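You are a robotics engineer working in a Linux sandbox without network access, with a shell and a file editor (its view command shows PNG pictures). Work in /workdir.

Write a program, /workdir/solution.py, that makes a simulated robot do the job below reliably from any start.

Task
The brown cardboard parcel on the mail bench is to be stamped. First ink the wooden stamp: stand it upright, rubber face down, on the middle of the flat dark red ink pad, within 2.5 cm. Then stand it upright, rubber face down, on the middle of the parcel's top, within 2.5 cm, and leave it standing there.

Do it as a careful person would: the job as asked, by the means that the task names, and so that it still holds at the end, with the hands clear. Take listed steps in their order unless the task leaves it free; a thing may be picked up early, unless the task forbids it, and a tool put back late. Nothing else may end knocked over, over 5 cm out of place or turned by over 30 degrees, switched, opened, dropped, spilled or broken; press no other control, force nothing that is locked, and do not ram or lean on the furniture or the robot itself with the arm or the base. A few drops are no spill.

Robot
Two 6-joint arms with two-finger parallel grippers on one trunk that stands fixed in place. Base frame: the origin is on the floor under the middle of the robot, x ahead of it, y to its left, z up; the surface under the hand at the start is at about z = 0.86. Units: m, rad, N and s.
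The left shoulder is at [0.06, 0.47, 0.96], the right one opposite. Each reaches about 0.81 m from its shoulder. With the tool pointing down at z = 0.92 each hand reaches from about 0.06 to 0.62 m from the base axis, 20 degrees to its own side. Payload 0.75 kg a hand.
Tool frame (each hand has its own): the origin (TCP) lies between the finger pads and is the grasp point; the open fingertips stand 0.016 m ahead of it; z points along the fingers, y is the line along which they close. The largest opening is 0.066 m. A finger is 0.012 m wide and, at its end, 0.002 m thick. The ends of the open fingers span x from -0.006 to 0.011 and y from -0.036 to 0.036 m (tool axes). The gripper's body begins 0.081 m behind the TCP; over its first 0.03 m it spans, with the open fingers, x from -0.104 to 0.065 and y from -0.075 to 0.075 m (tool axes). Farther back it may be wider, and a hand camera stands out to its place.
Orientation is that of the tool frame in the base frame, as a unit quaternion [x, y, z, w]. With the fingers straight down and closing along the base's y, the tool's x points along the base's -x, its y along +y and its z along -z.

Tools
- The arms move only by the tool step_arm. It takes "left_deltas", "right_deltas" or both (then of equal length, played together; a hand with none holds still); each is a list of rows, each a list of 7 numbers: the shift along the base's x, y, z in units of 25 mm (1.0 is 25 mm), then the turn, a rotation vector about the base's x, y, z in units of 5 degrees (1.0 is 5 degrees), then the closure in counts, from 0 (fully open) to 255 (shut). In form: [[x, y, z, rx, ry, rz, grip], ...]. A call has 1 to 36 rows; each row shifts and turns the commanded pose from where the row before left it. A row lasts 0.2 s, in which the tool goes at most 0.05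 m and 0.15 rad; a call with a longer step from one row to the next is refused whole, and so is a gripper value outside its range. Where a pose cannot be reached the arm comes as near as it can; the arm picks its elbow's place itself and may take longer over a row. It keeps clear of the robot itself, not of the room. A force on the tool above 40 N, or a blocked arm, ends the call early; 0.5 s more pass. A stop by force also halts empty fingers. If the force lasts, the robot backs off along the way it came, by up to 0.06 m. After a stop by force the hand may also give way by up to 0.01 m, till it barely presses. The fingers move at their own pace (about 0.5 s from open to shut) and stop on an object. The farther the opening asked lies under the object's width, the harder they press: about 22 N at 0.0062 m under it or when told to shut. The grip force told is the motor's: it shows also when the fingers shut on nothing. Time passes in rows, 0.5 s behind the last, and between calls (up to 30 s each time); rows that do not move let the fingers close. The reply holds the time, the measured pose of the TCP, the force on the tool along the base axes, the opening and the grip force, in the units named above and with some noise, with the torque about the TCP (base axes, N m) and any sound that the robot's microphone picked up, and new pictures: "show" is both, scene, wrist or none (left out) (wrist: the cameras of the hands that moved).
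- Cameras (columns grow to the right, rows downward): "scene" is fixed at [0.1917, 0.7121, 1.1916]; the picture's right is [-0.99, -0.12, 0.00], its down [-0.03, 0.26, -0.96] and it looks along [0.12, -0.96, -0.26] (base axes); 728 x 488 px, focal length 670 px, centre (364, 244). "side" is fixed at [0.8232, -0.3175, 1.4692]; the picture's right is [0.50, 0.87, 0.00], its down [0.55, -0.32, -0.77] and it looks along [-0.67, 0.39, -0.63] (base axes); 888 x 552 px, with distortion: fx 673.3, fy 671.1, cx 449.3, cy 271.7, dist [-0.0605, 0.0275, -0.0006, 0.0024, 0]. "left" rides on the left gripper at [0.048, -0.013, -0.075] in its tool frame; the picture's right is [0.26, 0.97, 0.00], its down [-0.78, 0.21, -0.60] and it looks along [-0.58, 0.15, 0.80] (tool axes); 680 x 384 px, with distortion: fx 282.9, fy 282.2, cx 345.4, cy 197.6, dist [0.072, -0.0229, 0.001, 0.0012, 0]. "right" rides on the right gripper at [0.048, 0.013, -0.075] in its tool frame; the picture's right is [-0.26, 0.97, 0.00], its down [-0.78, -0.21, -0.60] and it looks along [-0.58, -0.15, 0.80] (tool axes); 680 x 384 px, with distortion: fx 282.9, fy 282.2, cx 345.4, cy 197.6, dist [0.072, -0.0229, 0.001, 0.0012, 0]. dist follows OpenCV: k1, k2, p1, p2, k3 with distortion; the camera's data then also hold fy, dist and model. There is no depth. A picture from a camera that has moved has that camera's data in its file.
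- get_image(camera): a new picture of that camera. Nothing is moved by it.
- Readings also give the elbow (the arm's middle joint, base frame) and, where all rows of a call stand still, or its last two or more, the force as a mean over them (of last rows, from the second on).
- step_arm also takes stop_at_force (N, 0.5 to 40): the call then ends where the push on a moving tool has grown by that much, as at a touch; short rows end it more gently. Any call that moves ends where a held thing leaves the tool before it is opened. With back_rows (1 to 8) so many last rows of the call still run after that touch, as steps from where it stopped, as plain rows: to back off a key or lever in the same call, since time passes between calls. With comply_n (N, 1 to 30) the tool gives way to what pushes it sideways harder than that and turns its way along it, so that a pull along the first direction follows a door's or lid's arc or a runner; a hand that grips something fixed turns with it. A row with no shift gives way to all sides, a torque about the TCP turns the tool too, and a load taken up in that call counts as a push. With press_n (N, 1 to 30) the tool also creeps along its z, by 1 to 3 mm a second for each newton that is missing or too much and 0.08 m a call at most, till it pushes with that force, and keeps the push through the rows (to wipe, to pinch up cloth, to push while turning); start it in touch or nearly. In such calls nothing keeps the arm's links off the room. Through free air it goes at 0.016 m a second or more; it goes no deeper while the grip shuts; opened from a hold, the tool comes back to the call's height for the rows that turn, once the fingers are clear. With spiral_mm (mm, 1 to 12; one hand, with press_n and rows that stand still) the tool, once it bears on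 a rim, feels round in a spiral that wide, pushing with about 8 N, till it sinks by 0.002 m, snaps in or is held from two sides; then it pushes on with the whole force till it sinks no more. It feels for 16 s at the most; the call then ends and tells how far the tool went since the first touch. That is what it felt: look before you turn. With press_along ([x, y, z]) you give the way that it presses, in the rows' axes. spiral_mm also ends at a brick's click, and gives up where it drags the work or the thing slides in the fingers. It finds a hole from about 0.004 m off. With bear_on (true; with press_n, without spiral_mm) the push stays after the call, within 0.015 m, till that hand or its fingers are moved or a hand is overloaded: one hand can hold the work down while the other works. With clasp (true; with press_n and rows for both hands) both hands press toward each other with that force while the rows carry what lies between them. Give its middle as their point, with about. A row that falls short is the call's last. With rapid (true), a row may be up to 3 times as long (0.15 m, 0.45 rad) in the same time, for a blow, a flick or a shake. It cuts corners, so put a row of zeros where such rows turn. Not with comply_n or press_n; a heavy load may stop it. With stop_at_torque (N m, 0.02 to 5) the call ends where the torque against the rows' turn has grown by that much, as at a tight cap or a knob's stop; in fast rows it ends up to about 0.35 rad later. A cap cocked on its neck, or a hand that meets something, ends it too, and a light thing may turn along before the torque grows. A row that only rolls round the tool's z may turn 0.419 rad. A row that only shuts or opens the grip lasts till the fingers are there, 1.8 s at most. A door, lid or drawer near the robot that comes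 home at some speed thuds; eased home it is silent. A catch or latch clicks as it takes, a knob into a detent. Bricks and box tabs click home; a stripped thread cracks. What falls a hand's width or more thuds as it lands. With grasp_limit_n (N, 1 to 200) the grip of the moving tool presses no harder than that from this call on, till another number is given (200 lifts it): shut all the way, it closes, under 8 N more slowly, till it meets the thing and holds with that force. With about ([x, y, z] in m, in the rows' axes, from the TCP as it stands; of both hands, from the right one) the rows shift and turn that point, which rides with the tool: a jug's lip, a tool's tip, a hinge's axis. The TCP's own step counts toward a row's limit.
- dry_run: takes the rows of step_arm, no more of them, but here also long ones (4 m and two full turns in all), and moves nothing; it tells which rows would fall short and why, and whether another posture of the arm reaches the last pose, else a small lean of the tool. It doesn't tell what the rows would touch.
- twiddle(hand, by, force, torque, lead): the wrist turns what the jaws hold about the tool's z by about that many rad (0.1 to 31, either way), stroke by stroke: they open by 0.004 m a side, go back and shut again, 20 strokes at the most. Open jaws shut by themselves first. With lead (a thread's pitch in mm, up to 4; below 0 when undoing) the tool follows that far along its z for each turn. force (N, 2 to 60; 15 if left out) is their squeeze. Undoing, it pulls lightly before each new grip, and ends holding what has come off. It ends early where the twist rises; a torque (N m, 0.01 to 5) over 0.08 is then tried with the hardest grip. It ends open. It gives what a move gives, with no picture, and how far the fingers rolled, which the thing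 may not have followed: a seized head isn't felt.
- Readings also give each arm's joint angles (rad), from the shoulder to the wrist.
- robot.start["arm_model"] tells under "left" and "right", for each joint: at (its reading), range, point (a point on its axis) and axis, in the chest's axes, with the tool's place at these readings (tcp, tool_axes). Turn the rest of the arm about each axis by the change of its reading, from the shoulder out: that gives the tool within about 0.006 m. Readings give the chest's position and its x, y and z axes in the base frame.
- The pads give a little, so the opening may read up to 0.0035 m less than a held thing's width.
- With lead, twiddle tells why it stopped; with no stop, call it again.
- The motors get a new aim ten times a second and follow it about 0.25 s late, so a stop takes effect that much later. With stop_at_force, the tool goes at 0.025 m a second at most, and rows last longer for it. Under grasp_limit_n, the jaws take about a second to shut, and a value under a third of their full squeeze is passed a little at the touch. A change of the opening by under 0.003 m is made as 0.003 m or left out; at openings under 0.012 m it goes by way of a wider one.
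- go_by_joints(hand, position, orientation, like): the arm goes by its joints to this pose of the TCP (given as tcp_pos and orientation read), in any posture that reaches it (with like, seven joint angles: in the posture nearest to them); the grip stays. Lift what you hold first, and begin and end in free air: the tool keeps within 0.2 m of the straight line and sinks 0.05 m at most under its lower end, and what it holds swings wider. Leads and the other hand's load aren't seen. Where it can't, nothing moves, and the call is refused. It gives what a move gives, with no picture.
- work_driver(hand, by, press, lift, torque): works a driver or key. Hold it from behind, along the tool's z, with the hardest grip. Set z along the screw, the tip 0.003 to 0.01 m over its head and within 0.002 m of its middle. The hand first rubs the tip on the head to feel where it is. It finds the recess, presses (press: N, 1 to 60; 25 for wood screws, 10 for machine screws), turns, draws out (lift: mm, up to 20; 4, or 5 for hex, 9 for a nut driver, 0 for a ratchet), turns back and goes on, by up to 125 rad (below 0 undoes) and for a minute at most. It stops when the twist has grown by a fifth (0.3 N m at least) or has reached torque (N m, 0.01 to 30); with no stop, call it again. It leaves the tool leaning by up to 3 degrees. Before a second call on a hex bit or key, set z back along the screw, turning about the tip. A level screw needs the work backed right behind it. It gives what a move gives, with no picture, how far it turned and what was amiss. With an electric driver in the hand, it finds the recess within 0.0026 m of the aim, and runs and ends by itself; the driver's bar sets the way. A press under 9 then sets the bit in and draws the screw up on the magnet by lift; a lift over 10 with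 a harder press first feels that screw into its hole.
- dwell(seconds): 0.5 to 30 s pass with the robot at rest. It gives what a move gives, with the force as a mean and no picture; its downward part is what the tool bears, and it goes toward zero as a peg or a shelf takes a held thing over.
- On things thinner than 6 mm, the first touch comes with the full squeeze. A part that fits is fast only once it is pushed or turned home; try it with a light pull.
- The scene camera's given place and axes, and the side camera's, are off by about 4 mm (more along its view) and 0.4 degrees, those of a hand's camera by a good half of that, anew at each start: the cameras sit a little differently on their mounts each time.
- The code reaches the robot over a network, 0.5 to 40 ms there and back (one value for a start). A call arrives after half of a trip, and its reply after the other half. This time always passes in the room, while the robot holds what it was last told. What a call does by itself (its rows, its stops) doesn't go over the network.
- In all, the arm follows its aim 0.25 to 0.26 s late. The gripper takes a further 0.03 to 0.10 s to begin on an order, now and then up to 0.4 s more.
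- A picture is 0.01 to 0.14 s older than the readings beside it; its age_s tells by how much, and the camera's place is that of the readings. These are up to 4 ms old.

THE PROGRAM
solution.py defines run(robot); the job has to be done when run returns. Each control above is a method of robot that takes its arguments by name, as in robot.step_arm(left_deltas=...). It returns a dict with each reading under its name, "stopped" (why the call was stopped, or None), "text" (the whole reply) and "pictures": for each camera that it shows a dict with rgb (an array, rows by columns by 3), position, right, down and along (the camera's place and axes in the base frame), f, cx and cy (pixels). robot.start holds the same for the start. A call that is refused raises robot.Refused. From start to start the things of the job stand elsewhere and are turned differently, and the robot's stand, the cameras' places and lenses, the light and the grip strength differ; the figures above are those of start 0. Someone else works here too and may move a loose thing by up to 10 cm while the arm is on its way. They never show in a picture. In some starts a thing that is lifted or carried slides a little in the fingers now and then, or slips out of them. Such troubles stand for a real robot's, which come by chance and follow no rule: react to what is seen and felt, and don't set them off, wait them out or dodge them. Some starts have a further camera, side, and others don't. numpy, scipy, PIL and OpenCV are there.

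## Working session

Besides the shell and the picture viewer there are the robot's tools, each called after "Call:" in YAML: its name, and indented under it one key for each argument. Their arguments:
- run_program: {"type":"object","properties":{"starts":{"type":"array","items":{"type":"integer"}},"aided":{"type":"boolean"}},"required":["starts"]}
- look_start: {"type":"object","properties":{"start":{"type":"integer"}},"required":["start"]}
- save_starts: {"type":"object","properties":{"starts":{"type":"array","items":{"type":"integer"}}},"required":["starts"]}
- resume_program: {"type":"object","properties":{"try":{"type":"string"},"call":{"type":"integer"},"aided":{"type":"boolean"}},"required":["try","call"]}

Start 0 reads:
clock: 0.0
left_tcp_pos: [0.261, 0.1269, 1.0831]
left_orientation: [0.001, 1.0, 0.004, -0.003]
left_force: [-0.6, 0.6, -0.6]
left_moment: [0.05, 0.0, 0.01]
left_opening: 0.0659
left_grip_force: 0.0
left_joint angles: [1.04, 0.143, 0.0, 1.312, 0.002, 1.696, 1.037]
left_elbow: [0.1118, 0.3819, 1.2481]
right_tcp_pos: [0.28, -0.0763, 1.1131]
right_orientation: [-0.002, 1.0, -0.004, -0.004]
right_force: [-0.3, 1.0, 0.3]
right_moment: [-0.03, -0.01, 0.0]
right_opening: 0.0659
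right_grip_force: 0.0
right_joint angles: [1.059, 0.393, 0.0, 0.843, 0.003, 1.916, 1.058]
right_elbow: [0.1432, -0.322, 1.2142]
chest position: [0.0002, -0.0001, 0.9602]
chest axes: [[1.0, 0.0, 0.0], [0.0, 1.0, 0.0], [0.0, 0.0, 1.0]]
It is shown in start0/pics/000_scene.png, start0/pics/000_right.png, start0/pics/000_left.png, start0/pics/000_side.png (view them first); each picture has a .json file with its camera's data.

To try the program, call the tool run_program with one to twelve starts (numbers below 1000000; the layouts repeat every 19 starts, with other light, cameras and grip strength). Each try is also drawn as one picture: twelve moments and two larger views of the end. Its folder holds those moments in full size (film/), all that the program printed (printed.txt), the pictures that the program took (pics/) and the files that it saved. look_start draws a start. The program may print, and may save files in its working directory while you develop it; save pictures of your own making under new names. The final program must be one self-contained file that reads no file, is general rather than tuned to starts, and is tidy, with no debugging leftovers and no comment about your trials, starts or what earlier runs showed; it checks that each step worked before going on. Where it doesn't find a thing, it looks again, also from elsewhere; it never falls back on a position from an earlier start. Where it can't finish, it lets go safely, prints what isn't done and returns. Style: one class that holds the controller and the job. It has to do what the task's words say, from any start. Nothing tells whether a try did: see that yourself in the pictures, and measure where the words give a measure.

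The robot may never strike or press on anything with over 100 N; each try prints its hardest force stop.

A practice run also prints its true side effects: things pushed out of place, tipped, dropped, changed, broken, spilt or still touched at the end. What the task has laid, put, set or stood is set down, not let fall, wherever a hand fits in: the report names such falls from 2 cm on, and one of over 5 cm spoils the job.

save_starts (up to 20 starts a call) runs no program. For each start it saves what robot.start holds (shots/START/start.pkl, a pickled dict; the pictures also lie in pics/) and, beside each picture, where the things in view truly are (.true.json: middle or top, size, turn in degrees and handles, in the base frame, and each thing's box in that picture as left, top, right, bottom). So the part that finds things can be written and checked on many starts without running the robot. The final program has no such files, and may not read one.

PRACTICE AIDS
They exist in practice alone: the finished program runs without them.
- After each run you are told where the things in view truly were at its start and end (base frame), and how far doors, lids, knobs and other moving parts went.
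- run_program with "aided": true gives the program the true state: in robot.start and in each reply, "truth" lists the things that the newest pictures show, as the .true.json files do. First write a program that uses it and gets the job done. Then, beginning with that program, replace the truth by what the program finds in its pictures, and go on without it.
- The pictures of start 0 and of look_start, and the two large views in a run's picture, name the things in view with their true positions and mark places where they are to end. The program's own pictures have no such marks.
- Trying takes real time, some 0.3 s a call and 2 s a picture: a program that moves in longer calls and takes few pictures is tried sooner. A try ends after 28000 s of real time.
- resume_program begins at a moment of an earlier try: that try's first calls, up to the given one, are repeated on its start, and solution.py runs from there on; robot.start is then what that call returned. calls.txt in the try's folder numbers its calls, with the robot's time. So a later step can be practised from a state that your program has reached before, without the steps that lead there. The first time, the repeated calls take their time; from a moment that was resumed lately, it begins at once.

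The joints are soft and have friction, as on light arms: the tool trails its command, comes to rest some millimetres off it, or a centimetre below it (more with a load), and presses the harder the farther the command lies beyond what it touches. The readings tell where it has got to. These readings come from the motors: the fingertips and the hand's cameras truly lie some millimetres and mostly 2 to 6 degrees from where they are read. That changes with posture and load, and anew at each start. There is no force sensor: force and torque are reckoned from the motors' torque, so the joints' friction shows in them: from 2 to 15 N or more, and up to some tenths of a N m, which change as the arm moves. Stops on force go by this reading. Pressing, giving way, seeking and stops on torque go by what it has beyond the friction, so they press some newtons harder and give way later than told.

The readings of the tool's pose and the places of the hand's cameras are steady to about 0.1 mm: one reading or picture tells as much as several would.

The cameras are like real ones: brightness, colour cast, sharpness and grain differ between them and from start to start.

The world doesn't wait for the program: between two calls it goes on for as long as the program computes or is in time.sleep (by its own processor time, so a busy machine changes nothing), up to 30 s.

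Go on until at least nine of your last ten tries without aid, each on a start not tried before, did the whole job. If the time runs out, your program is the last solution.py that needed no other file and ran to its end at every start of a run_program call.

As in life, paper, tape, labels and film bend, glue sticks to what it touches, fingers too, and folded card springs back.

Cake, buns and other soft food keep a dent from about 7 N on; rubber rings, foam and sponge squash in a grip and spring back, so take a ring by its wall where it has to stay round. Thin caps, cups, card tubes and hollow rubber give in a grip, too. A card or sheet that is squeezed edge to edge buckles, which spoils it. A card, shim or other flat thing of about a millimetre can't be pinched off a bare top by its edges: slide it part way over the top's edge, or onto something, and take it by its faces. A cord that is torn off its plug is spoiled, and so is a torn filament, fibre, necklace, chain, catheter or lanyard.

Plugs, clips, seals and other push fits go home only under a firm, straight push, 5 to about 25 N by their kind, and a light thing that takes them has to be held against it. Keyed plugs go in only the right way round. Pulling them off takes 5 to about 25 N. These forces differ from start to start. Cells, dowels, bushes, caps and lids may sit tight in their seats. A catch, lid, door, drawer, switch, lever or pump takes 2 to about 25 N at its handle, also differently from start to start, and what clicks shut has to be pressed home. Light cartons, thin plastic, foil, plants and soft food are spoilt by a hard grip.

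```bash
cd /workdir; ls -laR . | head -50; cat start0/pics/*.json; nproc; python3 -V
```

```text
.:
total 16
drwxr-xr-x  4 agent agent 4096 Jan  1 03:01 .
drwxr-xr-x 22 root  root  4096 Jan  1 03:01 ..
drwxr-xr-x  2 agent agent 4096 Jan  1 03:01 pics
drwxr-xr-x  3 agent agent 4096 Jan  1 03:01 start0

./pics:
total 8
drwxr-xr-x 2 agent agent 4096 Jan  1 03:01 .
drwxr-xr-x 4 agent agent 4096 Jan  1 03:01 ..

./start0:
total 12
drwxr-xr-x 3 agent agent 4096 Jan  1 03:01 .
drwxr-xr-x 4 agent agent 4096 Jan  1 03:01 ..
drwxr-xr-x 2 agent agent 4096 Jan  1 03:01 pics

./start0/pics:
total 1756
drwxr-xr-x 2 agent agent   4096 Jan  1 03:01 .
drwxr-xr-x 3 agent agent   4096 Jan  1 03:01 ..
-rw-r--r-- 1 agent agent    273 Jan  1  1970 000_left.json
-rw-r--r-- 1 agent agent 362056 Jan  1  1970 000_left.png
-rw-r--r-- 1 agent agent    275 Jan  1  1970 000_right.json
-rw-r--r-- 1 agent agent 300086 Jan  1  1970 000_right.png
-rw-r--r-- 1 agent agent    199 Jan  1  1970 000_scene.json
-rw-r--r-- 1 agent agent 452925 Jan  1  1970 000_scene.png
-rw-r--r-- 1 agent agent    277 Jan  1  1970 000_side.json
-rw-r--r-- 1 agent agent 650580 Jan  1  1970 000_side.png
{"position": [0.2133, 0.1131, 1.1584], "right": [-0.2528, 0.9674, 0.0091], "down": [0.7806, 0.1984, 0.5926], "along": [0.5715, 0.157, -0.8054], "f": 282.9, "cx": 345.4, "cy": 197.6, "fy": 282.2, "dist": [0.072, -0.0229, 0.001, 0.0012, 0], "model": "radial", "age_s": 0.024}{"position": [0.2328, -0.0628, 1.1889], "right": [0.2547, 0.967, -0.0109], "down": [0.7802, -0.1988, 0.593], "along": [0.5714, -0.1595, -0.8051], "f": 282.9, "cx": 345.4, "cy": 197.6, "fy": 282.2, "dist": [0.072, -0.0229, 0.001, 0.0012, 0], "model": "radial", "age_s": 0.031}{"position": [0.1917, 0.7121, 1.1916], "right": [-0.9924, -0.1232, 0.0], "down": [-0.0324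, 0.2608, -0.9649], "along": [0.1188, -0.9575, -0.2628], "f": 670.4, "cx": 364.0, "cy": 244.0, "age_s": 0.039}{"position": [0.8232, -0.3175, 1.4692], "right": [0.4993, 0.8664, 0.0], "down": [0.5488, -0.3163, -0.7738], "along": [-0.6704, 0.3864, -0.6335], "f": 673.3, "cx": 449.3, "cy": 271.7, "fy": 671.1, "dist": [-0.0605, 0.0275, -0.0006, 0.0024, 0], "model": "radial", "age_s": 0.017}2
Python 3.13.15
```

View /workdir/start0/pics/000_scene.png

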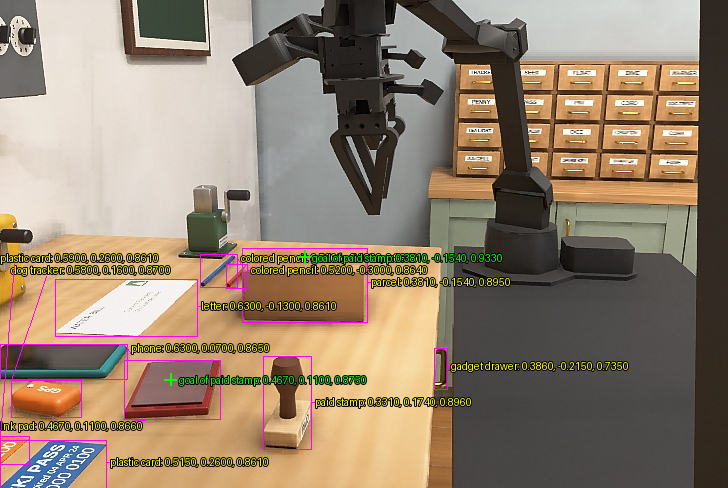

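View /workdir/start0/pics/000_side.png

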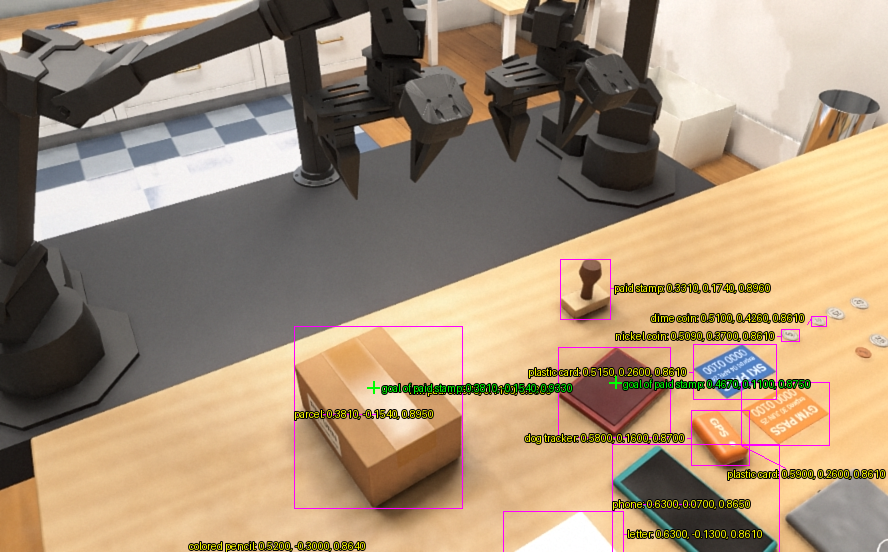

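View /workdir/start0/pics/000_left.png

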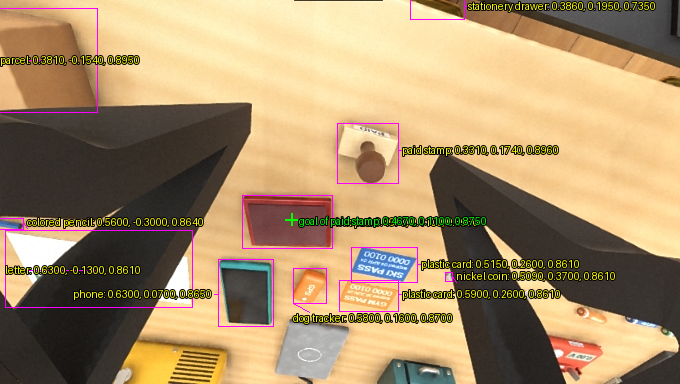

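View /workdir/start0/pics/000_right.png

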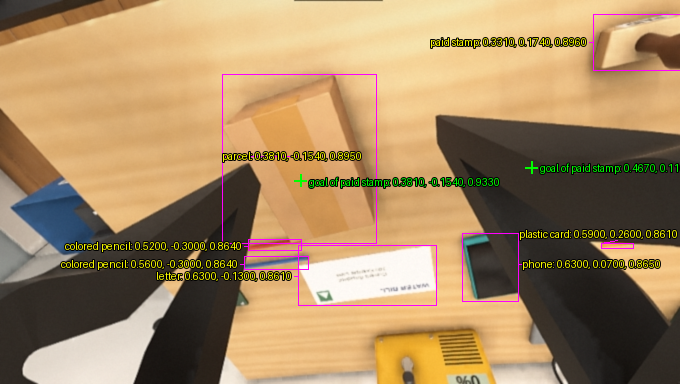

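Call:
save_starts:
  starts: [0,1,2,3,4,5,6,7,8,9,10,11,12,13,14,15,16,17,18,19]

```text
shots/0: start.pkl, pics/000_scene.true.json, pics/000_right.true.json, pics/000_left.true.json, pics/000_side.true.json
shots/1: start.pkl, pics/000_scene.true.json, pics/000_right.true.json, pics/000_left.true.json, pics/000_side.true.json
shots/2: start.pkl, pics/000_scene.true.json, pics/000_right.true.json, pics/000_left.true.json, pics/000_side.true.json
shots/3: start.pkl, pics/000_scene.true.json, pics/000_right.true.json, pics/000_left.true.json, pics/000_side.true.json
shots/4: start.pkl, pics/000_scene.true.json, pics/000_right.true.json, pics/000_left.true.json, pics/000_side.true.json
shots/5: start.pkl, pics/000_scene.true.json, pics/000_right.true.json, pics/000_left.true.json, pics/000_side.true.json
shots/6: start.pkl, pics/000_scene.true.json, pics/000_right.true.json, pics/000_left.true.json, pics/000_side.true.json
shots/7: start.pkl, pics/000_scene.true.json, pics/000_right.true.json, pics/000_left.true.json, pics/000_side.true.json
shots/8: start.pkl, pics/000_scene.true.json, pics/000_right.true.json, pics/000_left.true.json, pics/000_side.true.json
shots/9: start.pkl, pics/000_scene.true.json, pics/000_right.true.json, pics/000_left.true.json, pics/000_side.true.json
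shots/10: start.pkl, pics/000_scene.true.json, pics/000_right.true.json, pics/000_left.true.json, pics/000_side.true.json
shots/11: start.pkl, pics/000_scene.true.json, pics/000_right.true.json, pics/000_left.true.json, pics/000_side.true.json
shots/12: start.pkl, pics/000_scene.true.json, pics/000_right.true.json, pics/000_left.true.json, pics/000_side.true.json
shots/13: start.pkl, pics/000_scene.true.json, pics/000_right.true.json, pics/000_left.true.json, pics/000_side.true.json
shots/14: start.pkl, pics/000_scene.true.json, pics/000_right.true.json, pics/000_left.true.json, pics/000_side.true.json
shots/15: start.pkl, pics/000_scene.true.json, pics/000_right.true.json, pics/000_left.true.json, pics/000_side.true.json
shots/16: start.pkl, pics/000_scene.true.json, pics/000_right.true.json, pics/000_left.true.json, pics/000_side.true.json
shots/17: start.pkl, pics/000_scene.true.json, pics/000_right.true.json, pics/000_left.true.json, pics/000_side.true.json
shots/18: start.pkl, pics/000_scene.true.json, pics/000_right.true.json, pics/000_left.true.json, pics/000_side.true.json
shots/19: start.pkl, pics/000_scene.true.json, pics/000_right.true.json, pics/000_left.true.json, pics/000_side.true.json
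```

```bash
cd /workdir; ls shots/0 shots/0/pics; cat shots/0/pics/000_side.true.json; python3 -c "
import pickle
d=pickle.load(open('shots/0/start.pkl','rb'))
for k,v in d.items():
    if k=='pictures':
        for c,p in v.items(): print(c,{a:(b if a!='rgb' else b.shape) for a,b in p.items()})
    else: print(k,v)
"
```

```text
shots/0:
pics
start.pkl

shots/0/pics:
000_left.json
000_left.png
000_left.true.json
000_right.json
000_right.png
000_right.true.json
000_scene.json
000_scene.png
000_scene.true.json
000_side.json
000_side.png
000_side.true.json
{"time_s": 0.0, "things": [{"name": "paid stamp", "centre": [0.331, 0.174, 0.896], "size": [0.06, 0.032, 0.072], "yaw": -90.0, "tilt": 0, "foot_top_z": [0.86, 0.932], "box": [560, 259, 610, 319]}, {"name": "ink pad", "centre": [0.467, 0.11, 0.866], "size": [0.11, 0.08, 0.012], "yaw": -77.0, "tilt": 0, "foot_top_z": [0.86, 0.872], "box": [558, 347, 670, 437]}, {"name": "parcel", "centre": [0.381, -0.154, 0.895], "size": [0.16, 0.11, 0.07], "yaw": 5.0, "tilt": 0, "foot_top_z": [0.86, 0.93], "box": [294, 326, 462, 508]}, {"name": "plastic card", "centre": [0.515, 0.26, 0.861], "size": [0.086, 0.054, 0.001], "yaw": -90.0, "tilt": 0, "foot_top_z": [0.86, 0.861], "box": [693, 344, 776, 399]}, {"name": "stationery drawer", "centre": [0.386, 0.195, 0.735], "handles": [[0.189, 0.195, 0.75]], "moves": "slides", "axis": [-1.0, 0.0, 0.0], "now": 0.0, "shut_open": [0.0, 0.336]}, {"name": "dog tracker", "centre": [0.58, 0.16, 0.87], "size": [0.06, 0.036, 0.02], "yaw": -10.0, "tilt": 0, "foot_top_z": [0.86, 0.88], "box": [691, 410, 749, 465]}, {"name": "colored pencil", "centre": [0.52, -0.3, 0.864], "size": [0.164, 0.008, 0.008], "yaw": -90.0, "tilt": 0, "foot_top_z": [0.86, 0.868], "box": [372, 556, 382, 559]}, {"name": "gadget drawer",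 "centre": [0.386, -0.215, 0.735], "handles": [[0.189, -0.215, 0.75]], "moves": "slides", "axis": [-1.0, 0.0, 0.0], "now": 0.0, "shut_open": [0.0, 0.336]}, {"name": "nickel coin", "centre": [0.509, 0.37, 0.861], "size": [0.021, 0.021, 0.002], "yaw": 123.0, "tilt": 0, "foot_top_z": [0.86, 0.862], "box": [781, 329, 799, 341]}, {"name": "plastic card", "centre": [0.59, 0.26, 0.861], "size": [0.086, 0.054, 0.001], "yaw": -91.0, "tilt": 0, "foot_top_z": [0.86, 0.861], "box": [741, 382, 829, 445]}, {"name": "colored pencil", "centre": [0.56, -0.3, 0.864], "size": [0.164, 0.008, 0.008], "yaw": -90.0, "tilt": 0, "foot_top_z": [0.86, 0.868]}, {"name": "letter", "centre": [0.63, -0.13, 0.861], "size": [0.22, 0.11, 0.001], "yaw": -88.0, "tilt": 0, "foot_top_z": [0.86, 0.861], "box": [503, 511, 623, 560]}, {"name": "phone", "centre": [0.63, 0.07, 0.865], "size": [0.074, 0.148, 0.011], "yaw": -82.0, "tilt": 0, "foot_top_z": [0.86, 0.871], "box": [612, 444, 779, 559]}, {"name": "dime coin", "centre": [0.51, 0.426, 0.861], "size": [0.018, 0.018, 0.002], "yaw": 68.0, "tilt": 0, "foot_top_z": [0.86, 0.861], "box": [811, 316, 826, 326]}]}stopped None
text clock: 0.0
left_tcp_pos: [0.261, 0.1269, 1.0831]
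left_orientation: [0.001, 1.0, 0.004, -0.003]
left_force: [-0.6, 0.6, -0.6]
left_moment: [0.05, 0.0, 0.01]
left_opening: 0.0659
left_grip_force: 0.0
left_joint angles: [1.04, 0.143, 0.0, 1.312, 0.002, 1.696, 1.037]
left_elbow: [0.1118, 0.3819, 1.2481]
right_tcp_pos: [0.28, -0.0763, 1.1131]
right_orientation: [-0.002, 1.0, -0.004, -0.004]
right_force: [-0.3, 1.0, 0.3]
right_moment: [-0.03, -0.01, 0.0]
right_opening: 0.0659
right_grip_force: 0.0
right_joint angles: [1.059, 0.393, 0.0, 0.843, 0.003, 1.916, 1.058]
right_elbow: [0.1432, -0.322, 1.2142]
chest position: [0.0002, -0.0001, 0.9602]
chest axes: [[1.0, 0.0, 0.0], [0.0, 1.0, 0.0], [0.0, 0.0, 1.0]]
clock 0.0
left_tcp_pos [0.261, 0.1269, 1.0831]
left_orientation [0.001, 1.0, 0.004, -0.003]
left_force [-0.6, 0.6, -0.6]
left_moment [0.05, 0.0, 0.01]
left_opening 0.0659
left_grip_force 0.0
left_joint angles [1.04, 0.143, 0.0, 1.312, 0.002, 1.696, 1.037]
left_elbow [0.1118, 0.3819, 1.2481]
right_tcp_pos [0.28, -0.0763, 1.1131]
right_orientation [-0.002, 1.0, -0.004, -0.004]
right_force [-0.3, 1.0, 0.3]
right_moment [-0.03, -0.01, 0.0]
right_opening 0.0659
right_grip_force 0.0
right_joint angles [1.059, 0.393, 0.0, 0.843, 0.003, 1.916, 1.058]
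right_elbow [0.1432, -0.322, 1.2142]
chest position [0.0002, -0.0001, 0.9602]
chest axes [[1.0, 0.0, 0.0], [0.0, 1.0, 0.0], [0.0, 0.0, 1.0]]
scene {'position': array([0.1917, 0.7121, 1.1916]), 'right': array([-0.9924, -0.1232,  0.    ]), 'down': array([-0.0324,  0.2608, -0.9649]), 'along': array([ 0.1188, -0.9575, -0.2628]), 'f': 670.4, 'cx': 364.0, 'cy': 244.0, 'age_s': 0.039, 'rgb': (488, 728, 3)}
right {'position': array([ 0.2328, -0.0628,  1.1889]), 'right': array([ 0.2547,  0.967 , -0.0109]), 'down': array([ 0.7802, -0.1988,  0.593 ]), 'along': array([ 0.5714, -0.1595, -0.8051]), 'f': 282.9, 'cx': 345.4, 'cy': 197.6, 'fy': 282.2, 'dist': array([ 0.072 , -0.0229,  0.001 ,  0.0012,  0.    ]), 'model': 'radial', 'age_s': 0.031, 'rgb': (384, 680, 3)}
left {'position': array([0.2133, 0.1131, 1.1584]), 'right': array([-0.2528,  0.9674,  0.0091]), 'down': array([0.7806, 0.1984, 0.5926]), 'along': array([ 0.5715,  0.157 , -0.8054]), 'f': 282.9, 'cx': 345.4, 'cy': 197.6, 'fy': 282.2, 'dist': array([ 0.072 , -0.0229,  0.001 ,  0.0012,  0.    ]), 'model': 'radial', 'age_s': 0.024, 'rgb': (384, 680, 3)}
side {'position': array([ 0.8232, -0.3175,  1.4692]), 'right': array([0.4993, 0.8664, 0.    ]), 'down': array([ 0.5488, -0.3163, -0.7738]), 'along': array([-0.6704,  0.3864, -0.6335]), 'f': 673.3, 'cx': 449.3, 'cy': 271.7, 'fy': 671.1, 'dist': array([-0.0605,  0.0275, -0.0006,  0.0024,  0.    ]), 'model': 'radial', 'age_s': 0.017, 'rgb': (552, 888, 3)}
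arm_model {'left': {'at': [1.03969, 0.14294, 0.0, 1.31319, 0.00262, 1.69663, 1.03725], 'range': [[-3.05433, 3.05433], [-1.81514, 1.22173], [0.0, 0.0], [0.03491, 3.10669], [-3.05433, 3.05433], [-1.8326, 2.19911], [-3.05433, 3.05433]], 'point': [[0.06, 0.47, -0.048], [0.06, 0.47, 0.0], [0.06, 0.47, 0.0], [0.1115, 0.3823, 0.2884], [0.2121, 0.211, 0.3113], [0.2624, 0.1253, 0.3228], [0.2616, 0.1262, 0.218]], 'axis': [[0.0, 0.0, -1.0], [0.8623, 0.5064, 0.0], [0.0, 0.0, 0.0], [0.8623, 0.5064, 0.0], [-0.5031, 0.8566, -0.1144], [0.8624, 0.5062, -0.0026], [0.0079, -0.0083, 0.9999]], 'slides': [False, False, False, False, False, False, False], 'tcp': [0.2609, 0.127, 0.123], 'tool_axes': [[-1.0, 0.002, 0.0071], [0.002, 1.0, 0.0083], [-0.0071, 0.0083, -0.9999]]}, 'right': {'at': [1.06011, 0.3934, 0.0, 0.8423, 0.00279, 1.91724, 1.05749], 'range': [[-3.05433, 3.05433], [-1.81514, 1.22173], [0.0, 0.0], [0.03491, 3.10669], [-3.05433, 3.05433], [-1.8326, 2.19911], [-3.05433, 3.05433]], 'point': [[0.06, -0.47, -0.0481], [0.06, -0.47, 0.0], [0.06, -0.47, 0.0], [0.1431, -0.3217, 0.2543], [0.2354, -0.1569, 0.32], [0.2816, -0.0745, 0.3529], [0.2808, -0.0754, 0.2482]], 'axis': [[0.0, 0.0, 1.0], [-0.8724, 0.4888, 0.0], [0.0, 0.0, 0.0], [-0.8724, 0.4888, 0.0], [0.4616, 0.8239, 0.3289], [-0.8728, 0.488, 0.0026], [-0.0077, -0.0085, -0.9999]], 'slides': [False, False, False, False, False, False, False], 'tcp': [0.2801, -0.0762, 0.1532], 'tool_axes': [[-1.0, -0.0026, 0.0069], [-0.0027, 1.0, -0.0085], [-0.0069, -0.0085, -0.9999]]}}
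```

```bash
cd /workdir; cat > summ.py <<'E'
import pickle,json,glob,sys,os
import numpy as np
for s in sorted(int(x) for x in os.listdir('shots')):
    d=pickle.load(open(f'shots/{s}/start.pkl','rb'))
    th={}
    for f in glob.glob(f'shots/{s}/pics/*.true.json'):
        for t in json.load(open(f))['things']:
            th.setdefault(t['name'],t)
    print(s,list(d['pictures']),d['left_tcp_pos'],d['right_tcp_pos'],d['chest position'],d['arm_model']['left']['point'][1])
    for n in th:
        if any(k in n for k in ('stamp','pad','parcel')):
            t=th[n];print('    ',n,t['centre'],t['size'],t['yaw'],t['tilt'],t['foot_top_z'])
    print('     others:',[n for n in th if not any(k in n for k in ('stamp','pad','parcel'))])
E
python3 summ.py
```

```text
0 ['scene', 'right', 'left', 'side'] [0.261, 0.1269, 1.0831] [0.28, -0.0763, 1.1131] [0.0002, -0.0001, 0.9602] [0.06, 0.47, 0.0]
     paid stamp [0.331, 0.174, 0.896] [0.06, 0.032, 0.072] -90.0 0 [0.86, 0.932]
     ink pad [0.467, 0.11, 0.866] [0.11, 0.08, 0.012] -77.0 0 [0.86, 0.872]
     parcel [0.381, -0.154, 0.895] [0.16, 0.11, 0.07] 5.0 0 [0.86, 0.93]
     others: ['plastic card', 'stationery drawer', 'dog tracker', 'colored pencil', 'gadget drawer', 'nickel coin', 'letter', 'phone', 'dime coin']
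1 ['scene', 'right', 'left', 'side'] [0.2962, 0.1948, 1.1373] [0.279, -0.0794, 1.083] [-0.0001, -0.0, 0.9601] [0.06, 0.47, 0.0]
     paid stamp [0.442, 0.151, 0.896] [0.06, 0.032, 0.072] -90.0 0 [0.86, 0.932]
     ink pad [0.352, 0.132, 0.866] [0.11, 0.08, 0.012] 3.0 0 [0.86, 0.872]
     parcel [0.388, -0.147, 0.895] [0.16, 0.11, 0.07] -150.0 0 [0.86, 0.93]
     others: ['plastic card', 'colored pencil', 'nickel coin', 'dog tracker', 'letter', 'dime coin', 'quarter coin', 'phone']
2 ['scene', 'right', 'left', 'side'] [0.3133, 0.1659, 1.1208] [0.2705, -0.1033, 1.0825] [-0.0001, 0.0001, 0.9599] [0.06, 0.47, 0.0]
     paid stamp [0.505, -0.01, 0.896] [0.06, 0.032, 0.072] -90.0 0 [0.86, 0.932]
     ink pad [0.408, 0.143, 0.866] [0.11, 0.08, 0.012] 133.0 0 [0.86, 0.872]
     parcel [0.383, -0.112, 0.895] [0.16, 0.11, 0.07] 176.0 0 [0.86, 0.93]
     others: ['plastic card', 'dog tracker', 'colored pencil', 'gadget drawer', 'nickel coin', 'phone', 'letter', 'pencil sharpener crank']
3 ['scene', 'right', 'left', 'side'] [0.2821, 0.0691, 1.104] [0.3101, -0.171, 1.0835] [0.0002, -0.0, 0.96] [0.06, 0.47, 0.0]
     paid stamp [0.479, -0.062, 0.896] [0.06, 0.032, 0.072] -90.0 0 [0.86, 0.932]
     ink pad [0.364, 0.151, 0.866] [0.11, 0.08, 0.012] 135.0 0 [0.86, 0.872]
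     parcel [0.395, -0.243, 0.895] [0.16, 0.11, 0.07] -106.0 0 [0.86, 0.93]
     others: ['plastic card', 'colored pencil', 'dog tracker', 'nickel coin', 'letter', 'phone', 'dime coin', 'quarter coin', 'pencil sharpener crank']
4 ['scene', 'right', 'left', 'side'] [0.3064, 0.2856, 1.0841] [0.2886, -0.0278, 1.0817] [-0.0002, 0.0, 0.9601] [0.06, 0.47, 0.0]
     paid stamp [0.324, 0.175, 0.896] [0.06, 0.032, 0.072] -90.0 0 [0.86, 0.932]
     ink pad [0.367, 0.272, 0.866] [0.11, 0.08, 0.012] -8.0 0 [0.86, 0.872]
     parcel [0.423, 0.011, 0.895] [0.16, 0.11, 0.07] -17.0 0 [0.86, 0.93]
     others: ['plastic card', 'nickel coin', 'dime coin', 'quarter coin', 'stationery drawer', 'dog tracker', 'penny coin', 'gadget drawer', 'colored pencil', 'phone']
5 ['scene', 'right', 'left', 'side'] [0.2724, 0.1005, 1.1206] [0.3158, -0.1605, 1.0837] [0.0001, -0.0001, 0.9599] [0.06, 0.47, 0.0]
     paid stamp [0.495, -0.018, 0.896] [0.06, 0.032, 0.072] -90.0 0 [0.86, 0.932]
     ink pad [0.331, 0.135, 0.866] [0.11, 0.08, 0.012] -53.0 0 [0.86, 0.872]
     parcel [0.454, -0.183, 0.895] [0.16, 0.11, 0.07] -109.0 0 [0.86, 0.93]
     others: ['colored pencil', 'gadget drawer', 'plastic card', 'pencil sharpener crank', 'stationery drawer', 'letter', 'dog tracker']
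6 ['scene', 'right', 'left', 'side'] [0.2785, 0.0827, 1.083] [0.3116, -0.1697, 1.1136] [-0.0, -0.0001, 0.9601] [0.06, 0.47, 0.0]
     paid stamp [0.409, -0.011, 0.896] [0.06, 0.032, 0.072] -90.0 0 [0.86, 0.932]
     ink pad [0.404, 0.134, 0.866] [0.11, 0.08, 0.012] 102.0 0 [0.86, 0.872]
     parcel [0.401, -0.199, 0.895] [0.16, 0.11, 0.07] 97.0 0 [0.86, 0.93]
     others: ['colored pencil', 'plastic card', 'dog tracker', 'stationery drawer', 'pencil sharpener crank', 'letter', 'phone', 'nickel coin']
7 ['scene', 'right', 'left', 'side'] [0.2744, 0.0948, 1.0826] [0.279, -0.0792, 1.0825] [-0.0, -0.0, 0.9599] [0.06, 0.47, 0.0]
     paid stamp [0.412, 0.045, 0.896] [0.06, 0.032, 0.072] -90.0 0 [0.86, 0.932]
     ink pad [0.295, 0.208, 0.866] [0.11, 0.08, 0.012] -7.0 0 [0.86, 0.872]
     parcel [0.395, -0.22, 0.895] [0.16, 0.11, 0.07] -113.0 0 [0.86, 0.93]
     others: ['plastic card', 'dog tracker', 'colored pencil', 'letter', 'phone', 'nickel coin']
8 ['scene', 'right', 'left', 'side'] [0.3602, 0.2903, 1.0837] [0.2866, -0.0452, 1.0815] [0.0, -0.0002, 0.9601] [0.06, 0.47, 0.0]
     paid stamp [0.295, 0.084, 0.896] [0.06, 0.032, 0.072] -90.0 0 [0.86, 0.932]
     ink pad [0.319, 0.262, 0.866] [0.11, 0.08, 0.012] 4.0 0 [0.86, 0.872]
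     parcel [0.405, -0.034, 0.895] [0.16, 0.11, 0.07] 13.0 0 [0.86, 0.93]
     others: ['plastic card', 'nickel coin', 'dog tracker', 'dime coin', 'quarter coin', 'penny coin', 'colored pencil', 'phone', 'letter']
9 ['scene', 'right', 'left', 'side'] [0.3158, 0.1605, 1.0828] [0.2788, -0.0793, 1.0826] [0.0001, -0.0002, 0.9599] [0.06, 0.47, 0.0]
     paid stamp [0.495, 0.007, 0.896] [0.06, 0.032, 0.072] -90.0 0 [0.86, 0.932]
     ink pad [0.301, 0.187, 0.866] [0.11, 0.08, 0.012] -158.0 0 [0.86, 0.872]
     parcel [0.398, -0.136, 0.895] [0.16, 0.11, 0.07] -172.0 0 [0.86, 0.93]
     others: ['plastic card', 'dog tracker', 'stationery drawer', 'nickel coin', 'phone', 'dime coin', 'colored pencil', 'quarter coin', 'letter', 'penny coin']
10 ['scene', 'right', 'left', 'side'] [0.3383, 0.2466, 1.0834] [0.287, -0.0405, 1.0817] [0.0, -0.0001, 0.9599] [0.06, 0.47, 0.0]
     paid stamp [0.426, 0.164, 0.896] [0.06, 0.032, 0.072] -90.0 0 [0.86, 0.932]
     ink pad [0.317, 0.193, 0.866] [0.11, 0.08, 0.012] -68.0 0 [0.86, 0.872]
     parcel [0.4, -0.047, 0.895] [0.16, 0.11, 0.07] -123.0 0 [0.86, 0.93]
     others: ['plastic card', 'nickel coin', 'dime coin', 'dog tracker', 'quarter coin', 'stationery drawer', 'penny coin', 'gadget drawer', 'phone', 'colored pencil']
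11 ['scene', 'right', 'left', 'side'] [0.2608, 0.1282, 1.0835] [0.2656, -0.1169, 1.0829] [0.0, 0.0, 0.96] [0.06, 0.47, 0.0]
     paid stamp [0.252, 0.051, 0.896] [0.06, 0.032, 0.072] -90.0 0 [0.86, 0.932]
     ink pad [0.296, 0.177, 0.866] [0.11, 0.08, 0.012] -2.0 0 [0.86, 0.872]
     parcel [0.383, -0.164, 0.895] [0.16, 0.11, 0.07] -52.0 0 [0.86, 0.93]
     others: ['colored pencil', 'gadget drawer', 'plastic card', 'stationery drawer', 'dog tracker', 'pencil sharpener crank', 'letter', 'phone']
12 ['scene', 'right', 'left', 'side'] [0.2674, 0.1113, 1.0826] [0.2653, -0.1176, 1.0834] [0.0001, 0.0, 0.96] [0.06, 0.47, 0.0]
     paid stamp [0.452, 0.016, 0.896] [0.06, 0.032, 0.072] -90.0 0 [0.86, 0.932]
     ink pad [0.409, 0.236, 0.866] [0.11, 0.08, 0.012] -9.0 0 [0.86, 0.872]
     parcel [0.39, -0.226, 0.895] [0.16, 0.11, 0.07] -1.0 0 [0.86, 0.93]
     others: ['plastic card', 'colored pencil', 'stationery drawer', 'dog tracker', 'nickel coin', 'letter', 'phone', 'pencil sharpener crank']
13 ['scene', 'right', 'left', 'side'] [0.3968, 0.3018, 1.0836] [0.28, -0.0749, 1.0824] [-0.0, -0.0001, 0.9601] [0.06, 0.47, 0.0]
     paid stamp [0.241, -0.008, 0.896] [0.06, 0.032, 0.072] -90.0 0 [0.86, 0.932]
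     ink pad [0.357, 0.291, 0.866] [0.11, 0.08, 0.012] -27.0 0 [0.86, 0.872]
     parcel [0.405, -0.038, 0.895] [0.16, 0.11, 0.07] 117.0 0 [0.86, 0.93]
     others: ['plastic card', 'nickel coin', 'dime coin', 'penny coin', 'dog tracker', 'quarter coin', 'stationery drawer', 'gadget drawer', 'colored pencil', 'phone', 'coin counter clear button', 'coin counter count button']
14 ['scene', 'right', 'left', 'side'] [0.3028, 0.184, 1.0837] [0.2836, -0.0619, 1.0823] [-0.0, 0.0, 0.9601] [0.06, 0.47, 0.0]
     paid stamp [0.299, -0.008, 0.896] [0.06, 0.032, 0.072] -90.0 0 [0.86, 0.932]
     ink pad [0.399, 0.236, 0.866] [0.11, 0.08, 0.012] -7.0 0 [0.86, 0.872]
     parcel [0.423, -0.024, 0.895] [0.16, 0.11, 0.07] 63.0 0 [0.86, 0.93]
     others: ['plastic card', 'dog tracker', 'nickel coin', 'stationery drawer', 'dime coin', 'gadget drawer', 'colored pencil', 'quarter coin', 'phone', 'letter', 'penny coin']
15 ['scene', 'right', 'left', 'side'] [0.4202, 0.3552, 1.0837] [0.2894, -0.0234, 1.0818] [-0.0001, -0.0001, 0.96] [0.06, 0.47, 0.0]
     paid stamp [0.412, 0.11, 0.896] [0.06, 0.032, 0.072] -90.0 0 [0.86, 0.932]
     ink pad [0.395, 0.272, 0.866] [0.11, 0.08, 0.012] 131.0 0 [0.86, 0.872]
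     parcel [0.458, -0.041, 0.895] [0.16, 0.11, 0.07] -49.0 0 [0.86, 0.93]
     others: ['nickel coin', 'dime coin', 'plastic card', 'quarter coin', 'penny coin', 'dog tracker', 'alkaline battery', 'stationery drawer', 'battery tester test button']
16 ['scene', 'right', 'left', 'side'] [0.3047, 0.1808, 1.0832] [0.2825, -0.0647, 1.082] [-0.0, 0.0, 0.9599] [0.06, 0.47, 0.0]
     paid stamp [0.306, 0.015, 0.896] [0.06, 0.032, 0.072] -90.0 0 [0.86, 0.932]
     ink pad [0.413, 0.293, 0.866] [0.11, 0.08, 0.012] 171.0 0 [0.86, 0.872]
     parcel [0.412, -0.135, 0.895] [0.16, 0.11, 0.07] 13.0 0 [0.86, 0.93]
     others: ['plastic card', 'dog tracker', 'nickel coin', 'stationery drawer', 'dime coin', 'gadget drawer', 'colored pencil', 'quarter coin', 'phone', 'letter', 'penny coin']
17 ['scene', 'right', 'left', 'side'] [0.3079, 0.176, 1.1156] [0.2768, -0.086, 1.0825] [-0.0, 0.0001, 0.9601] [0.06, 0.47, 0.0]
     paid stamp [0.345, 0.057, 0.896] [0.06, 0.032, 0.072] -90.0 0 [0.86, 0.932]
     ink pad [0.391, 0.227, 0.866] [0.11, 0.08, 0.012] 10.0 0 [0.86, 0.872]
     parcel [0.383, -0.153, 0.895] [0.16, 0.11, 0.07] 178.0 0 [0.86, 0.93]
     others: ['plastic card', 'colored pencil', 'dog tracker', 'nickel coin', 'phone', 'letter', 'pencil sharpener crank', 'dime coin']
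18 ['scene', 'right', 'left', 'side'] [0.3113, 0.1697, 1.0833] [0.2804, -0.0743, 1.083] [0.0001, -0.0, 0.96] [0.06, 0.47, 0.0]
     paid stamp [0.366, -0.011, 0.896] [0.06, 0.032, 0.072] -90.0 0 [0.86, 0.932]
     ink pad [0.417, 0.267, 0.866] [0.11, 0.08, 0.012] -47.0 0 [0.86, 0.872]
     parcel [0.399, -0.189, 0.895] [0.16, 0.11, 0.07] -123.0 0 [0.86, 0.93]
     others: ['plastic card', 'dog tracker', 'colored pencil', 'phone', 'nickel coin', 'letter', 'pencil sharpener crank', 'dime coin']
19 ['scene', 'right', 'left', 'side'] [0.305, 0.1804, 1.0832] [0.2783, -0.0824, 1.0823] [0.0001, -0.0002, 0.9599] [0.06, 0.47, 0.0]
     paid stamp [0.331, 0.174, 0.896] [0.06, 0.032, 0.072] -90.0 0 [0.86, 0.932]
     ink pad [0.467, 0.11, 0.866] [0.11, 0.08, 0.012] -77.0 0 [0.86, 0.872]
     parcel [0.381, -0.154, 0.895] [0.16, 0.11, 0.07] 5.0 0 [0.86, 0.93]
     others: ['plastic card', 'dog tracker', 'nickel coin', 'colored pencil', 'dime coin', 'phone', 'quarter coin', 'letter', 'penny coin']
```

```bash
cd /workdir; cat > mont.py <<'E'
import pickle,sys,cv2,numpy as np
cam=sys.argv[1]; ss=[int(a) for a in sys.argv[3:]]
ims=[]
for s in ss:
    d=pickle.load(open(f'shots/{s}/start.pkl','rb'))
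    if cam in d['pictures']:
        im=cv2.resize(d['pictures'][cam]['rgb'][...,::-1],(500,320),interpolation=cv2.INTER_AREA)
    else: im=np.zeros((320,500,3),np.uint8)
    im=im.copy();cv2.putText(im,str(s),(5,20),0,0.7,(0,255,0),2);ims.append(im)
while len(ims)%4: ims.append(np.zeros_like(ims[0]))
cv2.imwrite(sys.argv[2],np.vstack([np.hstack(ims[i:i+4]) for i in range(0,len(ims),4)]))
E
mkdir -p tmp; for c in scene side left right; do python3 mont.py $c tmp/m_$c.png $(seq 0 19); done
```

```text
(no output)
```

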